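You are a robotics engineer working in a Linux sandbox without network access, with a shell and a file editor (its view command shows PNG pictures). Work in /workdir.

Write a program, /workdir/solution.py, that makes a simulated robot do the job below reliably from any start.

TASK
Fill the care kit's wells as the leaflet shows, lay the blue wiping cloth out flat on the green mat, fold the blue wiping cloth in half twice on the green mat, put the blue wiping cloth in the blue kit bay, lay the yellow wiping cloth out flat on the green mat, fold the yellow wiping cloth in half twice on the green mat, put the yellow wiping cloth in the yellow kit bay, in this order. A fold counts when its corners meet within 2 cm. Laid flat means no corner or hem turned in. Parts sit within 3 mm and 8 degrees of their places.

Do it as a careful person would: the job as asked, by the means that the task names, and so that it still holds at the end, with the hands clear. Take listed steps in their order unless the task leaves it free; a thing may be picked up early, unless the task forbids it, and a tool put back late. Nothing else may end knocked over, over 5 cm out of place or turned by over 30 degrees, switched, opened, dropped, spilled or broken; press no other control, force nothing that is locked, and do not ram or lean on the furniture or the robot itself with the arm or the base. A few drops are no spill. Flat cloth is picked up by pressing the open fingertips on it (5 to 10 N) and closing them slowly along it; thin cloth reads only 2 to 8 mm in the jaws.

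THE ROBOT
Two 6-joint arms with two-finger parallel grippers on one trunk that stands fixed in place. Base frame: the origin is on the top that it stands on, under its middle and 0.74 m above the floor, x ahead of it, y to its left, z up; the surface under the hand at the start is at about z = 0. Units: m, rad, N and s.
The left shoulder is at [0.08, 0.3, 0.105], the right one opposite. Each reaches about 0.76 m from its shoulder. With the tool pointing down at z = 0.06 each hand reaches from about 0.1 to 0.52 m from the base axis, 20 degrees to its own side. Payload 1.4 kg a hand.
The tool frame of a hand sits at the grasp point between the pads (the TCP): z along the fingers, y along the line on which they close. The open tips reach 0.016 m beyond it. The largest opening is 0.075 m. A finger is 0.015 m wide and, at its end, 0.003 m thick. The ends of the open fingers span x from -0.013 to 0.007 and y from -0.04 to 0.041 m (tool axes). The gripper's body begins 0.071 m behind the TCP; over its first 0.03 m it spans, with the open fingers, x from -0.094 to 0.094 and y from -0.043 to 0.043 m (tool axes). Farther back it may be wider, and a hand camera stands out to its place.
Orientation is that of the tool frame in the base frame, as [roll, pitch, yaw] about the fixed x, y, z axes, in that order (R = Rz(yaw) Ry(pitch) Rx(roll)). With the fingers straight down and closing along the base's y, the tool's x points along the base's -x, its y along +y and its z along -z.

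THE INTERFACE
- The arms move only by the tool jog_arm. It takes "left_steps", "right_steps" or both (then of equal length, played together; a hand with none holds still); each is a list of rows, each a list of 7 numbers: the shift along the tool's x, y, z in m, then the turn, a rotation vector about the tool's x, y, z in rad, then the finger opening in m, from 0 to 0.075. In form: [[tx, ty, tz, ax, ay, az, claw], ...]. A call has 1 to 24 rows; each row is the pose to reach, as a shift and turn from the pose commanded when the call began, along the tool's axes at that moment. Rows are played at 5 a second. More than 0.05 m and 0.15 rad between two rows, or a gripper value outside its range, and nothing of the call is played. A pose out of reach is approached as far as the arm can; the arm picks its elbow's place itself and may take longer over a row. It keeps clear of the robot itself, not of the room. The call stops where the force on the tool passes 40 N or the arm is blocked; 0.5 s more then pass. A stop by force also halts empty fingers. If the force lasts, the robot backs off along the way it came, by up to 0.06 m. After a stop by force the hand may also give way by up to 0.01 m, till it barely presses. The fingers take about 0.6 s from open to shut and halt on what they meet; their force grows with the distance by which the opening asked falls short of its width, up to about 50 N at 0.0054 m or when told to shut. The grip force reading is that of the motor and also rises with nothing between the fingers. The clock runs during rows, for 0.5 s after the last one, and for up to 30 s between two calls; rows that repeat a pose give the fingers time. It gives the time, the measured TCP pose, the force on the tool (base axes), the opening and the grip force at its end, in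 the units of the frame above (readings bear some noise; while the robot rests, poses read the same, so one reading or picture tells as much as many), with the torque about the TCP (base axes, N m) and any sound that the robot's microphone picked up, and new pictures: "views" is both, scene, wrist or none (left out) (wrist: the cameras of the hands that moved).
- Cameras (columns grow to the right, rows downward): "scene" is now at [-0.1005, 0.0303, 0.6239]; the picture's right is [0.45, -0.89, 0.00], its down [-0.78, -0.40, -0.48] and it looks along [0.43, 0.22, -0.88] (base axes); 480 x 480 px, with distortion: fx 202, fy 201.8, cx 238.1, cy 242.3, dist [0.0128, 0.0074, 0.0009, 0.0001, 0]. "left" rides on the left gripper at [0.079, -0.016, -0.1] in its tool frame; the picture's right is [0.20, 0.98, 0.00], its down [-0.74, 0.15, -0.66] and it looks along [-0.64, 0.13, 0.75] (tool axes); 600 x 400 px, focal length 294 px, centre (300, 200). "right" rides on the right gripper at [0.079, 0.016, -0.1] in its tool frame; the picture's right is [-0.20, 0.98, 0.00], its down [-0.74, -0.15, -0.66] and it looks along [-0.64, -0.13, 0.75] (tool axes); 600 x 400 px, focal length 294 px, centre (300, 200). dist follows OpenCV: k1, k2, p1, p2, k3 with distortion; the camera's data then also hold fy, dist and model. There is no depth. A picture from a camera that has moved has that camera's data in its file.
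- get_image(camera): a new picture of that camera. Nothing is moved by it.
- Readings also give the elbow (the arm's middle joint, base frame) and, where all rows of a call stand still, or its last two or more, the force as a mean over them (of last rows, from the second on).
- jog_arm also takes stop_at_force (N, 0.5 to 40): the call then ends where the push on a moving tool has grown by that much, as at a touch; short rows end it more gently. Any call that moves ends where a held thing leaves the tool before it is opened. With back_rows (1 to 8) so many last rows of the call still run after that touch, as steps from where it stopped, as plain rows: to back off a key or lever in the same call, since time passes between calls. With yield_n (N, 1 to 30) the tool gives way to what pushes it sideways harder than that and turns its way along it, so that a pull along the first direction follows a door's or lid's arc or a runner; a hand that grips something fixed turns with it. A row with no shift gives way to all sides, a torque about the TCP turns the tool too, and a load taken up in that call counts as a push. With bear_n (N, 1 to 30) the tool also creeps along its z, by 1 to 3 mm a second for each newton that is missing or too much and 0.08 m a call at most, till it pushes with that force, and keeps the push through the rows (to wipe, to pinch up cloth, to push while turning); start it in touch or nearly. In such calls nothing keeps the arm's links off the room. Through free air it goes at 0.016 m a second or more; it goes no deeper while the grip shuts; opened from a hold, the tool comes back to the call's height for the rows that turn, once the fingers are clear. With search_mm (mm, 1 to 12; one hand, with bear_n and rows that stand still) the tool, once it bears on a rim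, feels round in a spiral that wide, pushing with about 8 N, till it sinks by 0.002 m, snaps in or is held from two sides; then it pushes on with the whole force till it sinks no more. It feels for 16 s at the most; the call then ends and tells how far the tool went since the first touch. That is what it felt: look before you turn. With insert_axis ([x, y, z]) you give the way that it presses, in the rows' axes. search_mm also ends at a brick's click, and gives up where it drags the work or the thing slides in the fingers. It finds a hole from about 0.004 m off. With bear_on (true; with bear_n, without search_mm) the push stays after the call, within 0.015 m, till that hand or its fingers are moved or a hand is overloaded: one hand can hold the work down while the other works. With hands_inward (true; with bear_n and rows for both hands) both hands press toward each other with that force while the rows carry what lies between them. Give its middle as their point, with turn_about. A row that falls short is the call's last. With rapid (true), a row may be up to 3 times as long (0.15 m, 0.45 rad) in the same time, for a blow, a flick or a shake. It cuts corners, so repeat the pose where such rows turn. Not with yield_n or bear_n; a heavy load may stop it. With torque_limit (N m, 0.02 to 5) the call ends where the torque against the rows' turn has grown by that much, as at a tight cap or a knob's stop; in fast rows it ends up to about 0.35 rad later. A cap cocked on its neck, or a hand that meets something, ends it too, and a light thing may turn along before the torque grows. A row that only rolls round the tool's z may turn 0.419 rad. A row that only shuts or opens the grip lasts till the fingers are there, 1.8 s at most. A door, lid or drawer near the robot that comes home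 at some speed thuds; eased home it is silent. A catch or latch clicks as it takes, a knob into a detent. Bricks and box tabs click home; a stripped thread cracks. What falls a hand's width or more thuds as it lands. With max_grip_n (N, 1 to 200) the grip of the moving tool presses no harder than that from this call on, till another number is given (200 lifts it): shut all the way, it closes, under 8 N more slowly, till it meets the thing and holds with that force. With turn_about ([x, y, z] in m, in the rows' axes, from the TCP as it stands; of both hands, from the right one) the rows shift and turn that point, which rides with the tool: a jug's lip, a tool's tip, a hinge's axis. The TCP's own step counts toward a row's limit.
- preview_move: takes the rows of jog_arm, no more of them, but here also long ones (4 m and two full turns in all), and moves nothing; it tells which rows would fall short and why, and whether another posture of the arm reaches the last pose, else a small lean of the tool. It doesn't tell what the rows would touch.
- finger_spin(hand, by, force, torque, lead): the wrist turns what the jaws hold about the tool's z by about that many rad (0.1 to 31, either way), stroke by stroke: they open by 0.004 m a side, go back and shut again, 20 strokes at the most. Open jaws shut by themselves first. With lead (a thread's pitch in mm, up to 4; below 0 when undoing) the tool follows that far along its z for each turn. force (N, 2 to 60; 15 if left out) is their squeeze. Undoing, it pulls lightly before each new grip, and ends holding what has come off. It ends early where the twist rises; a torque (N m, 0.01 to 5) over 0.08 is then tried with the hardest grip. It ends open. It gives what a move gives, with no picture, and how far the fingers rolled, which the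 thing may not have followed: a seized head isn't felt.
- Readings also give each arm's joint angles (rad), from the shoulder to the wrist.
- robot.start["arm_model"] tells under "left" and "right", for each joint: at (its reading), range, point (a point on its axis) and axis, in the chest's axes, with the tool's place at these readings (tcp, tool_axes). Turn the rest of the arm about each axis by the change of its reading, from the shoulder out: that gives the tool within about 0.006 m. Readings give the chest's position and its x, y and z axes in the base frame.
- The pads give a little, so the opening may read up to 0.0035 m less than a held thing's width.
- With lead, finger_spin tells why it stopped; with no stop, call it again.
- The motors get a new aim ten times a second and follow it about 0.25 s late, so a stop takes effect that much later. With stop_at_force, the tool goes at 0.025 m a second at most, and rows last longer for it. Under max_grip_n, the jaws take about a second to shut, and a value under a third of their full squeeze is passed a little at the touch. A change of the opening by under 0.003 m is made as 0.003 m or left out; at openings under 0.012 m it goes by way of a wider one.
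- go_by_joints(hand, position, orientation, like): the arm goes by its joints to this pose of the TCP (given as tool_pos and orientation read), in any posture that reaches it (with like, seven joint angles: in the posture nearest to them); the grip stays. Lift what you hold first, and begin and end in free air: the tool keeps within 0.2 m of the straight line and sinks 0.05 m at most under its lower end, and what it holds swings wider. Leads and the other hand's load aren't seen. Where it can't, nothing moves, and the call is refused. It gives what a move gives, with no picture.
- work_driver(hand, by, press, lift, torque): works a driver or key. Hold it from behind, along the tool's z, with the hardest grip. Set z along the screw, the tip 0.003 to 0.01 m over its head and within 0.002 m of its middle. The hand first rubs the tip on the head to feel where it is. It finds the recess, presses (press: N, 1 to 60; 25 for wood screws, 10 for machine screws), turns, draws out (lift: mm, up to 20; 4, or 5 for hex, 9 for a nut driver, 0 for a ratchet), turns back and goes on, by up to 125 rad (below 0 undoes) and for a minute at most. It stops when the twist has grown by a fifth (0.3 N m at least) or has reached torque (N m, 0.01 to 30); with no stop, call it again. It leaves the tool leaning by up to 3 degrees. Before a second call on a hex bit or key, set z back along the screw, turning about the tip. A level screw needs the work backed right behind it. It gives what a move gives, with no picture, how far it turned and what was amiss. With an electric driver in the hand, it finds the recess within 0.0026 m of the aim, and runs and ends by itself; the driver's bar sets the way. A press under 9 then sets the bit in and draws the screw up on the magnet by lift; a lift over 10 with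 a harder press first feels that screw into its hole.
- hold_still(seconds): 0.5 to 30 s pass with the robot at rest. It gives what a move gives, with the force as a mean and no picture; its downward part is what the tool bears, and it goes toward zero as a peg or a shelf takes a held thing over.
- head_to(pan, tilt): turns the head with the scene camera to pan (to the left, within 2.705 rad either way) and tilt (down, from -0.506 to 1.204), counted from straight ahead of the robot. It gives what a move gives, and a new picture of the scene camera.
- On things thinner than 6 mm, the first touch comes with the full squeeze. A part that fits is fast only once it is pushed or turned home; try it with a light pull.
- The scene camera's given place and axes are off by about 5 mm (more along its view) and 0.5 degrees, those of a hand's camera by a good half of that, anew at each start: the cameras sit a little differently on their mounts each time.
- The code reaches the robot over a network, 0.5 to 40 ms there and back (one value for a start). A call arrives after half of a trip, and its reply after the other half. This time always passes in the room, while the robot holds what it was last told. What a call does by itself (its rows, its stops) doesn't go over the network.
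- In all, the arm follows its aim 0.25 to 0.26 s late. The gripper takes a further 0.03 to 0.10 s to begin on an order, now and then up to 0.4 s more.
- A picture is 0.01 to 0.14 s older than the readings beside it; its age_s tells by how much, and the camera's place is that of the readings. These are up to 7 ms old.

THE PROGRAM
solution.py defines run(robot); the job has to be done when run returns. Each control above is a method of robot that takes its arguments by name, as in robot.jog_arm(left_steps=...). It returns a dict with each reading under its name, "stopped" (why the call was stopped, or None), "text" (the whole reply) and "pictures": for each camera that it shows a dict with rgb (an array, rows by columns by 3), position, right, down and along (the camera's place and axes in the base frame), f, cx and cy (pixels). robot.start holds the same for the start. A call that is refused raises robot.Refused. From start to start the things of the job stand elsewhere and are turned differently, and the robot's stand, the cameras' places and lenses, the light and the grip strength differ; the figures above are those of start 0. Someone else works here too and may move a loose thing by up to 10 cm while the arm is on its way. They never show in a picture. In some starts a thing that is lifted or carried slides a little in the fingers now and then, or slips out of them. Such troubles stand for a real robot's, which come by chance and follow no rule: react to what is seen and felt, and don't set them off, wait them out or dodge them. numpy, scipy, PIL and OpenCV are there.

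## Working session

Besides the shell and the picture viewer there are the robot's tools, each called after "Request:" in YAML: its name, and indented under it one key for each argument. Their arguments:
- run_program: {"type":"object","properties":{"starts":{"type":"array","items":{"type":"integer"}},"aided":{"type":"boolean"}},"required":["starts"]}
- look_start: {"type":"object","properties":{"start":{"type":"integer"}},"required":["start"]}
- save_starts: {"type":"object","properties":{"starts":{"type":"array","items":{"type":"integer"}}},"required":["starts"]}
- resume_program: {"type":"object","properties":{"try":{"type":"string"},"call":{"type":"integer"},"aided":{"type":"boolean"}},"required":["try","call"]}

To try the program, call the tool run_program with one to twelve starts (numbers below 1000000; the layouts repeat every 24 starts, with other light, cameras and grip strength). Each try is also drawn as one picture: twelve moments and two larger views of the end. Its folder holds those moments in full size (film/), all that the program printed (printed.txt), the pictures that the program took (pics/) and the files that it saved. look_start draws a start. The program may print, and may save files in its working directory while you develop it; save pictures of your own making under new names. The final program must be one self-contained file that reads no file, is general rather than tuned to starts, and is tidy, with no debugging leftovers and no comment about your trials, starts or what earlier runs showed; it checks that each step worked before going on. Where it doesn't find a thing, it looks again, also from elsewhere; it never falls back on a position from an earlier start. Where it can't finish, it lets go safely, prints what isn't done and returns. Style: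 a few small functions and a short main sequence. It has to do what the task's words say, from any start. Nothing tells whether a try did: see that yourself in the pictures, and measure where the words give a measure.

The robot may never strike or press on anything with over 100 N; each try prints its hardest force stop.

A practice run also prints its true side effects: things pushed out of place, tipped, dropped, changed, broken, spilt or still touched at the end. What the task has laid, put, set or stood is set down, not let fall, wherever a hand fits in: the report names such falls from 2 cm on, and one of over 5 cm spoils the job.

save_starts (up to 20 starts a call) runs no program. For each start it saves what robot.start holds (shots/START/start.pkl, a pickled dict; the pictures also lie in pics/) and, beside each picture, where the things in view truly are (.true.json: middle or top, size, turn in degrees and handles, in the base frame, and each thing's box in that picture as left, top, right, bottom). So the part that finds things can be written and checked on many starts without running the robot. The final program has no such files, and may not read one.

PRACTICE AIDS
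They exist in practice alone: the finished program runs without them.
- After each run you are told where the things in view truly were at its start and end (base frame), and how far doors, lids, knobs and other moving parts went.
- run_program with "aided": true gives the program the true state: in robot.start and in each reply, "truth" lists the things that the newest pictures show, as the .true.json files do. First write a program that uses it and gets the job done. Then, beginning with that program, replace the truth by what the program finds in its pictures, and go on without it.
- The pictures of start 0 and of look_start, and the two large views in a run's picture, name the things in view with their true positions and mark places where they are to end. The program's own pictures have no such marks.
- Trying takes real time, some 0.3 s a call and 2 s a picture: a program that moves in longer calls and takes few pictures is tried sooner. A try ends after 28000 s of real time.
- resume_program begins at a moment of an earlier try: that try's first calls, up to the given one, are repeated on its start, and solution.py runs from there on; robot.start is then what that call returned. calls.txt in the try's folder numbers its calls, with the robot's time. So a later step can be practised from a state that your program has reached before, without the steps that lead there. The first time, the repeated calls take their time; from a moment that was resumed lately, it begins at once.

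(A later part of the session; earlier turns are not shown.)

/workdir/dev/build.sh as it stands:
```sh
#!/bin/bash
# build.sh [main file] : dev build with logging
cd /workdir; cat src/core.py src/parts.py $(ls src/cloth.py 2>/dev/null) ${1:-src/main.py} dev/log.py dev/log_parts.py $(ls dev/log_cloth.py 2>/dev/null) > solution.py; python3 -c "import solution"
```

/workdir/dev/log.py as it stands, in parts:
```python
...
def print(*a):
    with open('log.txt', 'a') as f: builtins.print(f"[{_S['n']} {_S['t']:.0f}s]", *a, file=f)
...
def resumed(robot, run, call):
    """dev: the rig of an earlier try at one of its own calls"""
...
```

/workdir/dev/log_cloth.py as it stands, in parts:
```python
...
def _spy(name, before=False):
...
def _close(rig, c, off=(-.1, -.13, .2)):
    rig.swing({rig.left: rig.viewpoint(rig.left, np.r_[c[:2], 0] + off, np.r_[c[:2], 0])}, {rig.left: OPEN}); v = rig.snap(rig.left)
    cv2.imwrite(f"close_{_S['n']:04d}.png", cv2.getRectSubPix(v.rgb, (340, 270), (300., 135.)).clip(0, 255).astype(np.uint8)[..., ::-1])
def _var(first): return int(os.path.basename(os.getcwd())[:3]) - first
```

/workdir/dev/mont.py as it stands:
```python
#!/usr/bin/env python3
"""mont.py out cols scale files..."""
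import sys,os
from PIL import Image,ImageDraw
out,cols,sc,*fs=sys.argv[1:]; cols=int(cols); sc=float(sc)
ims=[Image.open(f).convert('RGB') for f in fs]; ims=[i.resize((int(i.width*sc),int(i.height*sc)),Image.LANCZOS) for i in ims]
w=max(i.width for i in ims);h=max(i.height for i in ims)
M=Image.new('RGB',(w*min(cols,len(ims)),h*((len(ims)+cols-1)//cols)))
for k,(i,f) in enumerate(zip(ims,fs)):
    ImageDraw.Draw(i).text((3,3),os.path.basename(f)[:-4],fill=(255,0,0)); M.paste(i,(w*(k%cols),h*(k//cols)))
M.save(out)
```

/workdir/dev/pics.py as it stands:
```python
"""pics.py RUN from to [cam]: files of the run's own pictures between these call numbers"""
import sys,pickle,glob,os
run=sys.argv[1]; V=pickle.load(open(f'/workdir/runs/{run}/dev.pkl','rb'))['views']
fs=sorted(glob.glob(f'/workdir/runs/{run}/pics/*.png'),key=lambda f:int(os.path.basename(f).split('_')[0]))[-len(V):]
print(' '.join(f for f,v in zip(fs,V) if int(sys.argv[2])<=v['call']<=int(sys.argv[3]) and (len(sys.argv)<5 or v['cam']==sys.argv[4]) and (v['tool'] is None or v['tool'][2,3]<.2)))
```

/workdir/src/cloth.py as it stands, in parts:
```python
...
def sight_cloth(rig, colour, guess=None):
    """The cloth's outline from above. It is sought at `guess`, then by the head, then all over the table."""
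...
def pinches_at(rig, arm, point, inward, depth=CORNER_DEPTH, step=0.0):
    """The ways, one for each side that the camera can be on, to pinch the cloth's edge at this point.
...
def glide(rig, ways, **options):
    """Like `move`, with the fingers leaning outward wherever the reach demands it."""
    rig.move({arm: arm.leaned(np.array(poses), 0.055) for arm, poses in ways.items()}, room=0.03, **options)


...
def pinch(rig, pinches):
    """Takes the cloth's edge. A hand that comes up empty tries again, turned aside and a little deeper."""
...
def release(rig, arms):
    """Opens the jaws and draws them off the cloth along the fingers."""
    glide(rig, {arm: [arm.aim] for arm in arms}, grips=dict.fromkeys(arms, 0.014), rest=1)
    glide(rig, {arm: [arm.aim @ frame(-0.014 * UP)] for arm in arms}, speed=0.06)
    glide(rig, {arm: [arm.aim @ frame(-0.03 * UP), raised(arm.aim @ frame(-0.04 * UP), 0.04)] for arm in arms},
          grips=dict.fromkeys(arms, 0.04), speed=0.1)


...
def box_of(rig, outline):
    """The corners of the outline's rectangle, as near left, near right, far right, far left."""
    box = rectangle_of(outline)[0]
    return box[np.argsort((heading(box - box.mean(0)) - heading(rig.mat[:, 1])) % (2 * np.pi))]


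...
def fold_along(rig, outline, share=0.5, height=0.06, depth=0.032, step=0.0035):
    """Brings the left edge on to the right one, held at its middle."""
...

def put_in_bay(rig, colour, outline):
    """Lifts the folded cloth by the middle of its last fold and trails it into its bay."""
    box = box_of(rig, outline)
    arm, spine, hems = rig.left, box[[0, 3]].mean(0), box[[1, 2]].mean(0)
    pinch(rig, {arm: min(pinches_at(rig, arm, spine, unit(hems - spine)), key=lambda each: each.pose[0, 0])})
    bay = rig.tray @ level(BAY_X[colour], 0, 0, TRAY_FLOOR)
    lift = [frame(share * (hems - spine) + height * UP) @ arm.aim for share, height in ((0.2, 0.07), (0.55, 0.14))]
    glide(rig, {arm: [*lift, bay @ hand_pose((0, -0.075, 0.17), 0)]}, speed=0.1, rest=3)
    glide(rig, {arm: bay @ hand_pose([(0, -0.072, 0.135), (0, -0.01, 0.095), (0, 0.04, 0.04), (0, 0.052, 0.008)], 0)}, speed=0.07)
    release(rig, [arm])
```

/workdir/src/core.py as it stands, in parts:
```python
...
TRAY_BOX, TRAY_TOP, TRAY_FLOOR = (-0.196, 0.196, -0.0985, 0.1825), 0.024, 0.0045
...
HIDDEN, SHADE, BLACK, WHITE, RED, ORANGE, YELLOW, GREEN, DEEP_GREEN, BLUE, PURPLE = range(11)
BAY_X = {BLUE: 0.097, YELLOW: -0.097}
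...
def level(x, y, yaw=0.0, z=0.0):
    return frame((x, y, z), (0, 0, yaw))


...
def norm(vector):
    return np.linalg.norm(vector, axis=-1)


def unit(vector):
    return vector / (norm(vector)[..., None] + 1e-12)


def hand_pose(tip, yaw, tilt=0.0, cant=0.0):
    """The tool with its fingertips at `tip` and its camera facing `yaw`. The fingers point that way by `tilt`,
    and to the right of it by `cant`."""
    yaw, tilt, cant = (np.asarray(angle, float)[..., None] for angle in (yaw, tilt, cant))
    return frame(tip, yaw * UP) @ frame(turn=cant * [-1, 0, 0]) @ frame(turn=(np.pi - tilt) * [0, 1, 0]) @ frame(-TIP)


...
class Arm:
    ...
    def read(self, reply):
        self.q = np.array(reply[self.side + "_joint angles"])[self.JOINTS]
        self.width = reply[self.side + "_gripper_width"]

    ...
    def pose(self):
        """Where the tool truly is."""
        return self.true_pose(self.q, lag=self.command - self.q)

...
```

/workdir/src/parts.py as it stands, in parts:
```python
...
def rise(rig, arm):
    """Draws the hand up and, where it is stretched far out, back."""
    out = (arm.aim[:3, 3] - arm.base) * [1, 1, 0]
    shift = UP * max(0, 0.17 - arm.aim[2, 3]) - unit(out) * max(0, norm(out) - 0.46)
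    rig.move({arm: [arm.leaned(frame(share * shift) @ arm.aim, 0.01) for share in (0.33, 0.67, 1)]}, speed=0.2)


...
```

View /workdir/tmp/a.png

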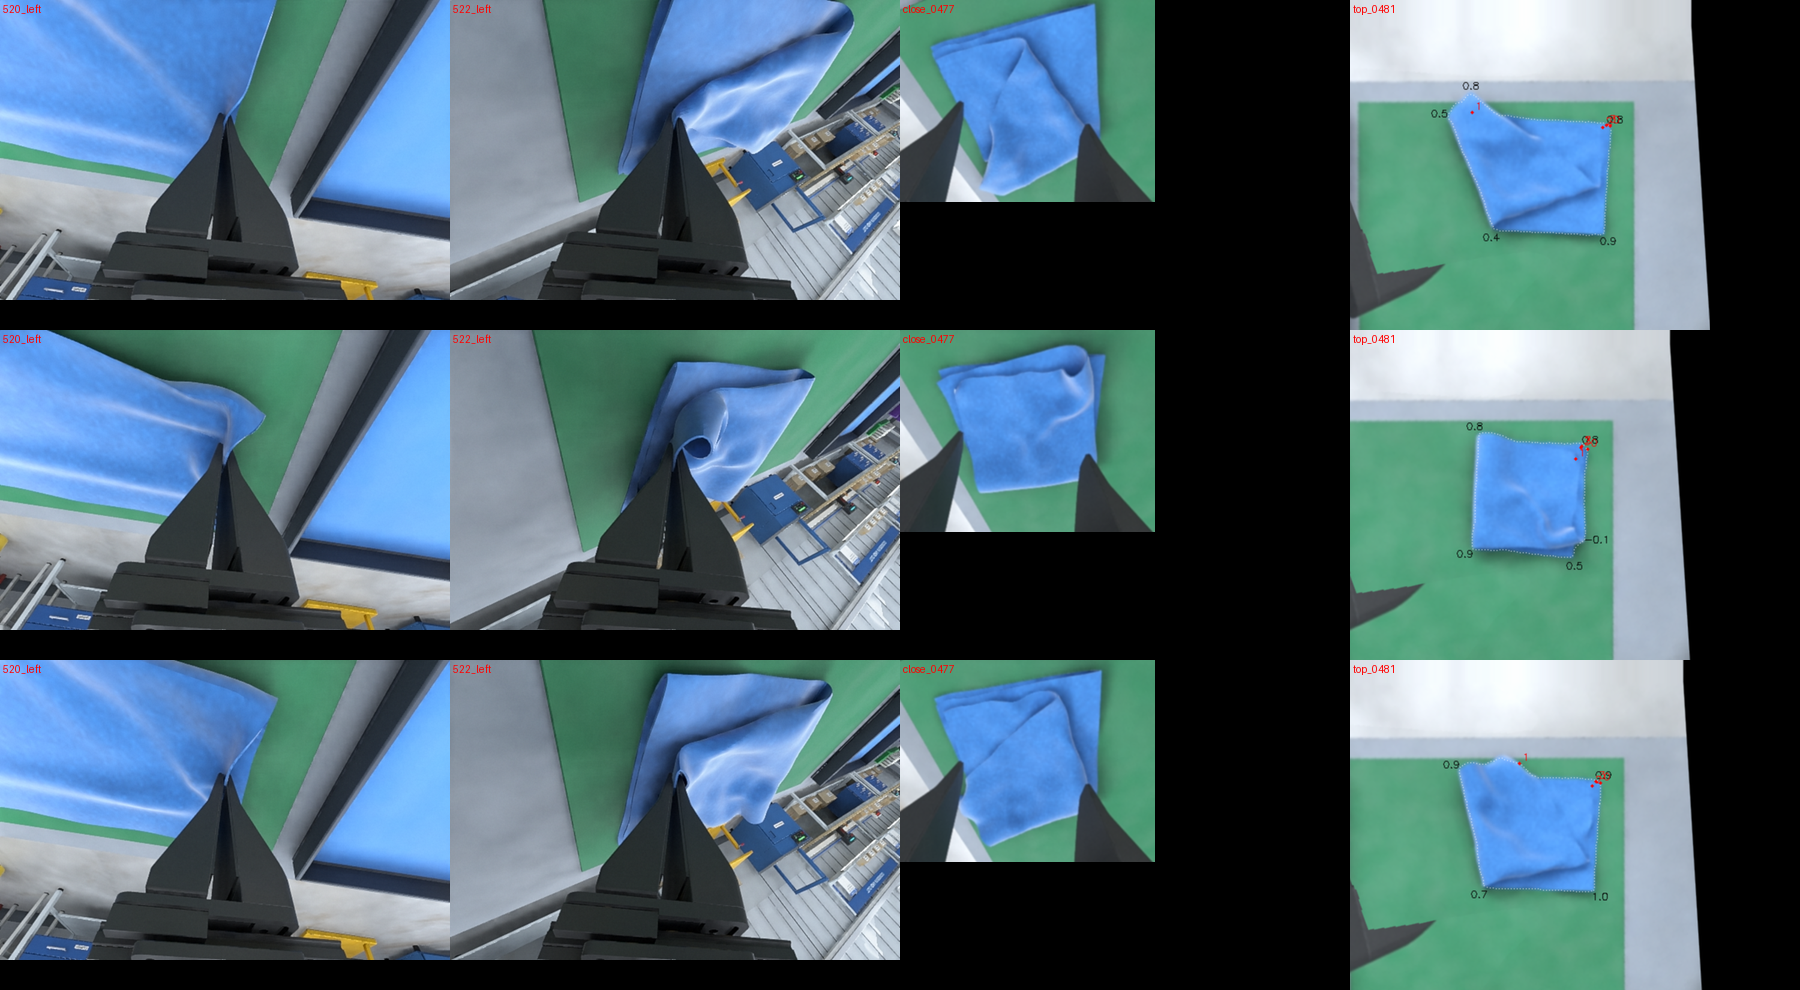

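```bash
cd /workdir
python3 - <<'E'
p='src/cloth.py'; s=open(p).read()
i=s.index('def put_in_bay')
s=s[:i]+'''def put_in_bay(rig, colour, outline, depth=0.034, step=0.005):
    """Takes the folded cloth by the middle of its last fold and draws it over the tray's rim into its bay."""
    box = box_of(rig, outline)
    arm, spine, hems = rig.left, box[[0, 3]].mean(0), box[[1, 2]].mean(0)
    pinch(rig, {arm: min(pinches_at(rig, arm, spine, unit(hems - spine), depth, step), key=lambda each: each.pose[0, 0])})
    bay = rig.tray @ level(BAY_X[colour], 0, 0, TRAY_FLOOR)
    last = norm(hems - spine) / 2 - depth + 0.012
    glide(rig, {arm: bay @ hand_pose([(0, -0.2, 0.035), (0, -0.12, 0.06), (0, last - 0.04, 0.04), (0, last, 0.012)],
                                     0, 0, [0, 0, 0.3, 0.3])}, speed=0.08, rest=2)
    release(rig, [arm])
'''
open(p,'w').write(s)
E
cat > dev/m_d1.py <<'E'


def run(robot):
    rig = resumed(robot, '040_start9', 459); _spy('release', True); _spy('nip')
    o = sight_cloth(rig, BLUE, np.array([.42, .25, 0]))
    V, W = [((.1, .05), (.034, .005)), ((.2, .05), (.03, 0))][_var(46)]; print('VARIANT', V, W)
    fold_along(rig, o, *V); _close(rig, (.42, .18), (-.03, -.12, .22))
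    o = sight_cloth(rig, BLUE, np.array([.42, .18, 0]))
    put_in_bay(rig, BLUE, o, *W); rise(rig, rig.left); _close(rig, (.41, .55), (-.03, -.1, .26))
E
dev/build.sh dev/m_d1.py && N=046 FROM=N,Q python3 dev/dry.py 018_start1 | tail -3
```

```text
[494 43s]     after release [[177, 377, 17], [465, 368, 3], [456, 75, 3], [171, 94, 6]] sides [288, 293, 286, 283] open 0.99 top 0.017 
[497 47s] END real 1 cpu 1 pics 12
```

Request:
resume_program:
  try: "040_start9"
  call: 459
  aided: true

```text
start 9: the program ran to its end; ended at 756 s after 38 calls; force stops 0; side effects: none; picture: runs/046_start9/film.png
truly, at the start (base frame, m): cleaner bottle middle [0.241, 0.387, 0.057], turned 71.0 degrees; defoamer bottle middle [0.204, 0.201, 0.045], turned 67.0 degrees; test strip tube middle [0.341, 0.293, 0.039], turned 94.0 degrees; grease pot middle [0.396, 0.358, 0.024], turned 66.0 degrees; drain stopper middle [0.383, 0.237, 0.022], turned 88.0 degrees; fuse case middle [0.238, 0.317, 0.025], turned 95.0 degrees; hand brush middle [0.386, 0.116, 0.024], turned 90.0 degrees; wiping cloth middle [0.378, -0.049, 0.019], its own corners [[0.423, -0.158, 0.024], [0.366, -0.081, 0.001], [0.276, 0.072, 0.003], [0.41, -0.138, 0.039]], 25% lying open; green mat top [0.335, 0.25, 0.002], turned 90.0 degrees; blue kit bay top [0.412, 0.555, 0.004], turned 90.0 degrees; wiping cloth middle [0.166, -0.065, 0.016], its own corners [[0.281, -0.098, 0.003], [0.185, -0.076, 0.001], [0.16, 0.085, 0.011], [0.046, -0.073, 0.003]], 30% lying open; yellow kit bay top [0.218, 0.555, 0.004], turned 90.0 degrees; care kit tray middle [0.315, 0.597, 0.012], turned 90.0 degrees
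truly, at the end (base frame, m): cleaner bottle middle [0.152, 0.697, 0.059], turned 170.0 degrees; defoamer bottle middle [0.21, 0.696, 0.047], turned 87.0 degrees; test strip tube middle [0.262, 0.696, 0.041], turned 124.0 degrees; grease pot middle [0.321, 0.696, 0.026], turned 86.0 degrees; drain stopper middle [0.386, 0.696, 0.024], turned 128.0 degrees; fuse case middle [0.44, 0.696, 0.027], turned 90.0 degrees; hand brush middle [0.487, 0.697, 0.026], turned 90.0 degrees; wiping cloth middle [0.417, 0.55, 0.01], its own corners [[0.499, 0.472, 0.008], [0.471, 0.513, 0.014], [0.455, 0.551, 0.009], [0.498, 0.475, 0.009]], 27% lying open; green mat top [0.335, 0.25, 0.002], turned 90.0 degrees; blue kit bay top [0.412, 0.555, 0.004], turned 90.0 degrees; wiping cloth middle [0.165, -0.067, 0.016], its own corners [[0.281, -0.096, 0.005], [0.184, -0.076, 0.001], [0.16, 0.084, 0.003], [0.044, -0.073, 0.004]], 30% lying open; yellow kit bay top [0.218, 0.555, 0.004], turned 90.0 degrees; care kit tray middle [0.315, 0.597, 0.012], turned 90.0 degrees
```

Request:
resume_program:
  try: "040_start9"
  call: 459
  aided: true

```text
start 9: the program ran to its end; ended at 751 s after 38 calls; force stops 0; side effects: none; picture: runs/047_start9/film.png
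truly, at the start (base frame, m): cleaner bottle middle [0.241, 0.387, 0.057], turned 71.0 degrees; defoamer bottle middle [0.204, 0.201, 0.045], turned 67.0 degrees; test strip tube middle [0.341, 0.293, 0.039], turned 94.0 degrees; grease pot middle [0.396, 0.358, 0.024], turned 66.0 degrees; drain stopper middle [0.383, 0.237, 0.022], turned 88.0 degrees; fuse case middle [0.238, 0.317, 0.025], turned 95.0 degrees; hand brush middle [0.386, 0.116, 0.024], turned 90.0 degrees; wiping cloth middle [0.378, -0.049, 0.019], its own corners [[0.423, -0.158, 0.024], [0.366, -0.081, 0.001], [0.276, 0.072, 0.003], [0.41, -0.138, 0.039]], 25% lying open; green mat top [0.335, 0.25, 0.002], turned 90.0 degrees; blue kit bay top [0.412, 0.555, 0.004], turned 90.0 degrees; wiping cloth middle [0.166, -0.065, 0.016], its own corners [[0.281, -0.098, 0.003], [0.185, -0.076, 0.001], [0.16, 0.085, 0.011], [0.046, -0.073, 0.003]], 30% lying open; yellow kit bay top [0.218, 0.555, 0.004], turned 90.0 degrees; care kit tray middle [0.315, 0.597, 0.012], turned 90.0 degrees
truly, at the end (base frame, m): cleaner bottle middle [0.152, 0.697, 0.059], turned 170.0 degrees; defoamer bottle middle [0.21, 0.696, 0.047], turned 87.0 degrees; test strip tube middle [0.262, 0.696, 0.041], turned 124.0 degrees; grease pot middle [0.321, 0.696, 0.026], turned 86.0 degrees; drain stopper middle [0.386, 0.696, 0.024], turned 128.0 degrees; fuse case middle [0.44, 0.696, 0.027], turned 90.0 degrees; hand brush middle [0.487, 0.697, 0.026], turned 90.0 degrees; wiping cloth middle [0.403, 0.548, 0.009], its own corners [[0.466, 0.466, 0.005], [0.442, 0.492, 0.021], [0.465, 0.469, 0.014], [0.465, 0.467, 0.007]], 26% lying open; green mat top [0.335, 0.25, 0.002], turned 90.0 degrees; blue kit bay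 top [0.412, 0.555, 0.004], turned 90.0 degrees; wiping cloth middle [0.165, -0.067, 0.016], its own corners [[0.281, -0.096, 0.005], [0.184, -0.076, 0.001], [0.16, 0.084, 0.003], [0.044, -0.073, 0.004]], 30% lying open; yellow kit bay top [0.218, 0.555, 0.004], turned 90.0 degrees; care kit tray middle [0.315, 0.597, 0.012], turned 90.0 degrees
```

```bash
cd /workdir && cat runs/04[67]_*/log.txt | cut -d']' -f2- | grep -E "VARI|nip \[|release \[|Trace" | cut -c1-150; python3 dev/mont.py tmp/a.png 4 0.75 $(for k in 6 7; do python3 dev/pics.py 04${k}_start9 0 999 | cut -d' ' -f2,6; ls runs/04${k}*/close*.png; done)
```

```text
 VARIANT (0.1, 0.05) (0.034, 0.005)
   nip [('left', 0.0021)]
     after nip [[485, 98, 5], [494, 392, 3], [497, 396, 13], [486, 105, 5]] sides [294, 11, 291, 7] open 0.5 top 0.021 
     before release [[485, 98, 4], [454, 152, 6], [447, 183, 6], [485, 105, 5]] sides [62, 32, 87, 7] open 0.26 top 0.037 
     after release [[485, 98, 4], [454, 152, 6], [447, 183, 6], [485, 105, 5]] sides [62, 32, 87, 7] open 0.27 top 0.036 
   nip [('left', 0.0034)]
     after nip [[485, 98, 5], [458, 155, 5], [448, 184, 6], [486, 105, 6]] sides [63, 31, 88, 7] open 0.25 top 0.035 
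     before release [[498, 472, 8], [470, 515, 16], [454, 551, 9], [497, 474, 9]] sides [52, 40, 88, 2] open 0.26 top 0.038 
     after release [[498, 472, 8], [470, 513, 14], [454, 551, 9], [497, 475, 9]] sides [50, 42, 87, 3] open 0.27 top 0.036 
 VARIANT (0.2, 0.05) (0.03, 0)
   nip [('left', 0.0021)]
     after nip [[482, 100, 5], [493, 394, 3], [507, 394, 12], [480, 108, 6]] sides [294, 17, 287, 8] open 0.48 top 0.034 
     before release [[481, 99, 3], [468, 116, 19], [486, 106, 12], [480, 103, 5]] sides [27, 22, 10, 5] open 0.26 top 0.033 
     after release [[481, 99, 3], [468, 116, 19], [486, 106, 11], [480, 103, 5]] sides [27, 22, 9, 5] open 0.26 top 0.027 
   nip [('left', 0.0038)]
     after nip [[481, 99, 3], [454, 124, 19], [481, 104, 11], [479, 101, 5]] sides [40, 35, 7, 3] open 0.24 top 0.049 
     before release [[465, 466, 5], [439, 493, 21], [464, 469, 13], [464, 467, 7]] sides [41, 36, 6, 2] open 0.25 top 0.038 
     after release [[465, 466, 5], [441, 492, 21], [464, 469, 14], [464, 467, 7]] sides [39, 33, 7, 2] open 0.26 top 0.028 
```

View /workdir/tmp/a.png

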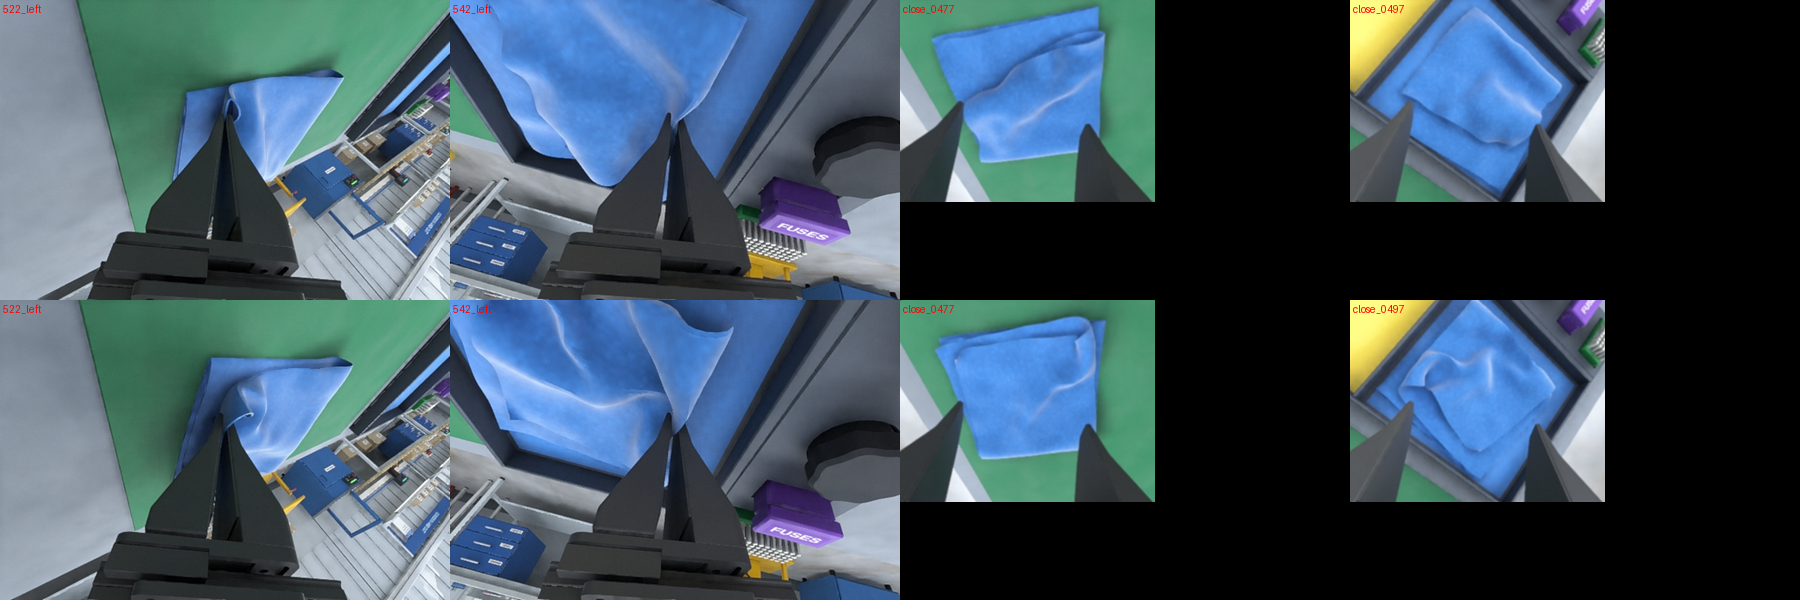

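```bash
cd /workdir
python3 dev/mont.py tmp/a.png 8 0.48 runs/040_start{0,1,2,4,5,11}/top_*.png; grep -A12 -E "^\[27[0-9]" runs/040_start1/log.txt | tail -12 | cut -c1-170; grep -E "PLAN fuse" -A40 runs/040_start5/log.txt | cut -c1-170 | head -48
```

```text
[271 372s]     after nip [[198, 35, 18], [353, 181, 28], [200, 406, 7], [372, 182, 3]] sides [213, 272, 282, 228] open 0.46 top 0.028 
[277 383s]   nip [('left', 0.0022)]
[279 383s]     after nip [[198, 37, 19], [353, 181, 28], [215, 396, 14], [369, 187, 3]] sides [212, 255, 259, 228] open 0.45 top 0.028 
[279 383s]   widths [0.0022, 0.0007]
[281 387s] the right hand holds no cloth
[283 391s] REPLY jog_arm stopped in row 13 (right hand): the force on the tool passed its limit at 41 N (the readings are from after the stop); the commanded pose is now 
[283 391s] TROUBLE stopped in row 13 (right hand): the force on the tool passed its limit at 41 N (the readings are from after the stop); the commanded pose is now the me
[285 394s] REPLY jog_arm stopped in row 10 (right hand): the force on the tool passed its limit at 44 N (the readings are from after the stop); the commanded pose is now 
[285 394s] Traceback run:1376 > run:1319 > set_down:1182 > swing:470 > follow:459 > play:448 Trouble('stopped in row 10 (right hand): the force on the tool passed its lim
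[285 394s] END real 1247 cpu 12 pics 59
[108 147s] PLAN fuse case [0.262 0.298] [((81.0), (32.0)), ((0.0), (32.0))]
[110 152s] fuse case: it is no longer where it was seen
[118 162s] survey missing []
[118 162s] PLAN fuse case [0.2609 0.2813] [((6.0), (30.0)), ((90.0), (30.0))]
[120 166s] fuse case: it is no longer where it was seen
[126 175s] survey missing []
[126 175s] PLAN fuse case [0.2623 0.2978] [((74.0), (32.0)), ((0.0), (32.0))]
[131 184s] fuse case: the jaws closed to 0.0 m
[137 192s] survey missing []
[137 192s] PLAN hand brush [0.3582 0.1204] [((-17.0), (38.0)), ((0.0), (38.0))]
[144 203s]  took 0.0555 vs truth [ 3.1 -0.2  0.4] tilt 0.1/0 yaw 72/74.0
[147 209s]  held v 34 slid [0. 0. 0.] [-0. -0. -0.] 0.02 shot [-0.2 -0.3 -0.2] [ 0.  0. -0.] vs truth [ 3.8 -0.   0.2] tilt 0.8/1 yaw 90/92.0
[148 210s]     foot [ 0.2 -1.4 20.8] [ 0.3 -0.1] [5.1, 6.4, 1.0] 0.0555
[149 210s]     foot [-1.4 -0.3 21.8] [0.4 0.2] [3.6, 3.6, 1.0] 0.0555
[150 211s]     foot [-0.2 -1.1 18.6] [0.3 0.3] [-4.2, -6.8, -1.8] 0.0555
[151 212s]     foot [ 0.2 -0.5 23.9] [0. 0.] [-0.1, -0.4, -1.1] 0.0555
[152 213s]     foot [ 0.3 -0.9 21.2] [-0.1 -0. ] [1.6, 2.5, 0.1] 0.0555
[153 214s]     foot [ 1.3  1.8 10.1] [-0.7 -0.4] [3.3, 5.0, 1.0] 0.0555
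[154 215s]     foot [2.1 0.  7.3] [-0.9 -0.7] [-0.1, 1.1, 3.9] 0.0555
[155 216s]     foot [ 2.5 -0.1  8.1] [-1.  -0.7] [-3.3, -4.9, 0.6] 0.0555
[156 217s]     foot [2.8 1.  9.5] [-1.2 -0.9] [0.0, 0.2, 0.3] 0.0636
[157 219s]     foot [ 3.8 -2.  49.6] [-1.3 -1.2] [-4.5, -5.4, -1.2] 0.0636
[158 220s] CLOTH 9
[164 226s] SIGHT v 37 area 0.23 stray 26.2 [[264, 97], [343, -119], [430, -148], [421, 18]] [230, 91, 166, 175]
[164 226s]   truth [[424, -152, 24], [366, -76, 1], [276, 77, 3], [411, -132, 39]] sides [99, 178, 252, 28] open 0.25 top 0.06 
[164 226s] PINCH [('left', [284, 70], 'yaw', 56, 'tilt', 1, 0.0), ('right', [382, -135], 'yaw', -226, 'tilt', 1, 0.0)]
[170 250s]   nip [('left', 0.0021), ('right', 0.0021)]
[172 250s]     after nip [[435, -150, 13], [374, -70, 1], [288, 64, 21], [416, -127, 15]] sides [101, 161, 230, 30] open 0.24 top 0.053 
[172 250s]   widths [0.0021, 0.0021]
[192 271s]     before release [[190, 33, 34], [344, 190, 36], [214, 417, 18], [338, 184, 15]] sides [220, 262, 263, 212] open 0.4 top 0.036 
[192 271s]   release at [[219, 411, 11], [185, 57, 16]] aim [[219, 414, 10], [185, 49, 10]] [0.0021, 0.0018]
[197 275s]     after release [[201, 44, 28], [343, 190, 36], [207, 409, 13], [339, 184, 15]] sides [205, 258, 260, 198] open 0.41 top 0.036 
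[205 284s] SIGHT v 47 area 0.41 stray 37.8
[205 284s]   truth [[201, 44, 28], [343, 190, 36], [207, 409, 13], [339, 184, 15]] sides [205, 258, 260, 198] open 0.41 top 0.036 
[205 284s] PINCH [('left', [226, 420], 'yaw', 14, 'tilt', 1, 0.0), ('right', [346, 203], 'yaw', 84, 'tilt', 28, 0.17)]
[210 295s]   nip [('left', 0.0), ('right', 0.0015)]
[212 295s]     after nip [[197, 48, 21], [330, 192, 24], [199, 406, 11], [346, 178, 3]] sides [197, 251, 271, 199] open 0.41 top 0.034 
[218 304s]   nip [('left', 0.0)]
[220 304s]     after nip [[194, 50, 19], [330, 192, 24], [201, 408, 3], [346, 178, 3]] sides [197, 252, 271, 200] open 0.41 top 0.033 
[226 314s]   nip [('left', 0.0)]
[228 314s]     after nip [[194, 50, 19], [330, 192, 24], [201, 410, 3], [346, 178, 3]] sides [197, 254, 273, 200] open 0.41 top 0.033 
[228 314s]   widths [0.0, 0.0015]
[228 314s] the left hand holds no cloth
[232 318s]     before release [[194, 50, 20], [328, 194, 26], [201, 410, 3], [348, 176, 3]] sides [197, 251, 276, 200] open 0.41 top 0.032 
[232 318s]   release at [[335, 208, 19]] aim [[336, 208, 15]] [0.0015]
[236 321s]     after release [[194, 50, 19], [336, 201, 31], [201, 410, 3], [348, 176, 3]] sides [208, 250, 276, 200] open 0.41 top 0.032 
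[242 328s] SIGHT v 57 area 0.43 stray 34.9
```

View /workdir/tmp/a.png

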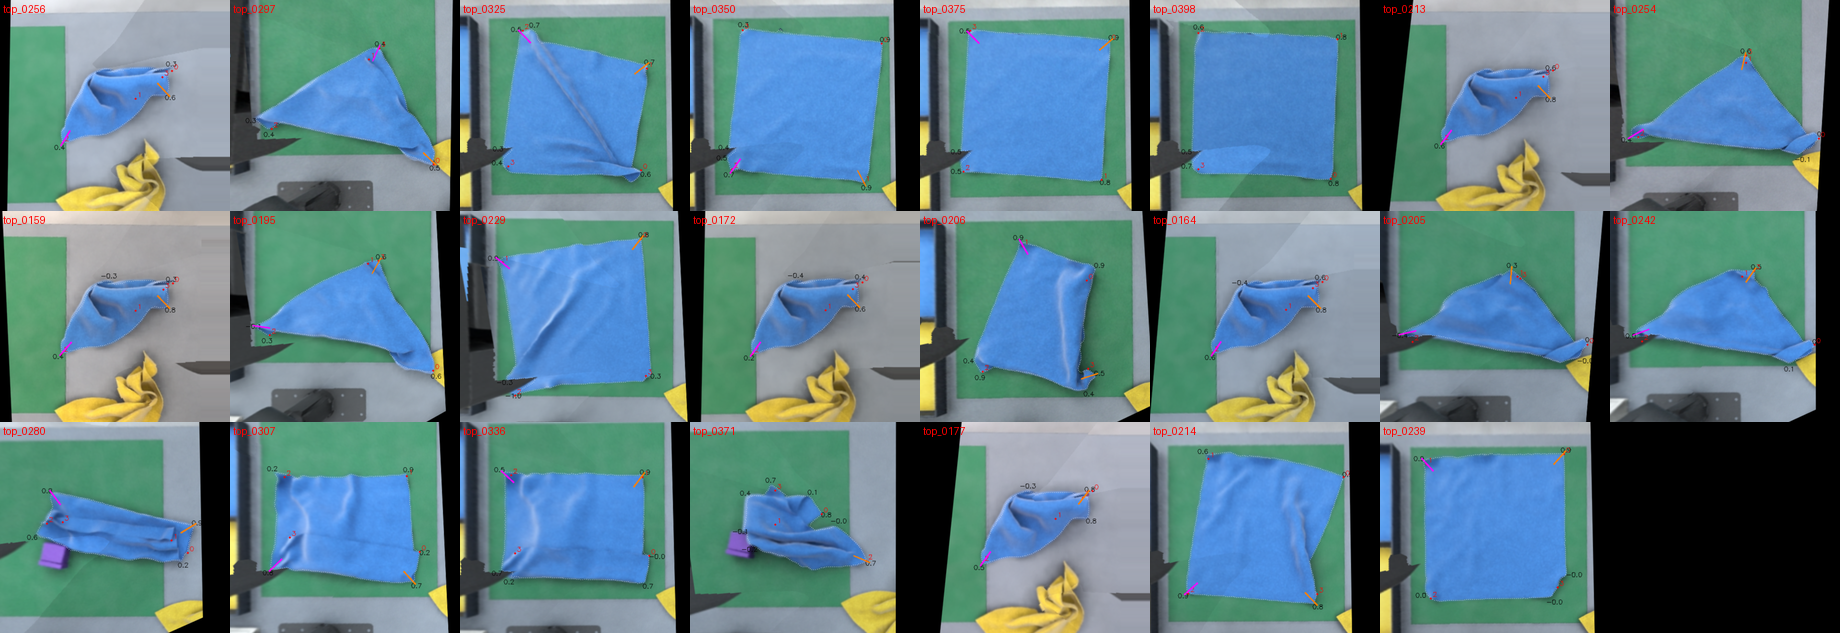

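```bash
cd /workdir && python3 dev/mont.py tmp/a.png 4 0.7 $(python3 dev/pics.py 040_start8 338 347) $(python3 dev/pics.py 040_start9 403 412); grep -B14 -m1 -E "PLAN fuse" runs/040_start5/log.txt | grep -v foot | cut -c1-170; grep -h -E "REPLY|: (it|the|there) " runs/040_start*/log.txt | awk -F'[][ ]' '$2<200' | cut -c1-150 | head -20; python3 - <<'E'
import pickle,glob,numpy as np,re
for d in sorted(glob.glob('/workdir/runs/040_*')):
    V=pickle.load(open(d+'/dev.pkl','rb'))['views']
    e=[v['width'] for v in V if v['tool'] is not None and v['tool'][2,3]>.22 and v['width']<.01]
    h=sorted(float(x) for l in open(d+'/log.txt') if ' nip [(' in l for x in re.findall(r"', ([0-9.]+)",l))
    print(d[-8:],'empty',sorted(set(e)),'nips',[round(x*1e4) for x in h], [l.split(']')[0] for l in open(d+'/log.txt') if 'CLOTH' in l])
E
```

```text
[90 120s] survey missing []
[90 120s] PLAN drain stopper [0.3922 0.2061] [((-20.0), (20.0)), ((30.0), (20.0))]
[97 131s]  took 0.0387 vs truth [ 2.1  1.1 -0.2] tilt 0.1/0
[99 135s]  held v 23 slid [-0.  0. -0.] [ 0. -0.  0.] 0.0 shot [-0.1  0.3 -0.3] [0.1 0.1 0. ] vs truth [2.  1.3 0.4] tilt 0.5/0
[108 147s] survey missing []
[108 147s] PLAN fuse case [0.262 0.298] [((81.0), (32.0)), ((0.0), (32.0))]
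[181 248s] REPLY jog_arm stopped in row 5 (left hand): the held thing left the tool; the commanded pose is now the measured one []
[110 152s] fuse case: it is no longer where it was seen
[120 166s] fuse case: it is no longer where it was seen
[131 184s] fuse case: the jaws closed to 0.0 m
0_start0 empty [0.0] nips [14, 18, 18, 18, 18, 18, 22, 22, 25, 25] ['[250 342s']
0_start1 empty [0.0] nips [0, 0, 7, 14, 18, 22] ['[207 281s']
_start11 empty [0.0] nips [0, 0, 13, 13, 17, 17, 20, 26] ['[171 231s']
0_start2 empty [0.0] nips [0, 0, 16, 16, 18, 20, 22] ['[153 209s']
0_start4 empty [0.0] nips [0, 15, 17, 17, 25] ['[166 222s']
0_start5 empty [0.0, 0.0006] nips [0, 0, 0, 0, 0, 9, 15, 15, 18, 18, 18, 21, 21, 21, 21, 36] ['[158 220s']
0_start8 empty [0.0] nips [0, 2, 13, 15, 15, 15, 15, 17, 17, 17, 17, 19, 19, 19, 21, 21, 21, 23, 23, 25, 25, 25] ['[190 259s', '[476 724s']
0_start9 empty [0.0] nips [0, 0, 0, 0, 0, 0, 0, 6, 17, 17, 17, 19, 19, 19, 19, 19, 19, 19, 19, 19, 19, 21, 21, 21, 21, 21, 25, 25, 27, 40] ['[156 212s', '[493 761s']
```

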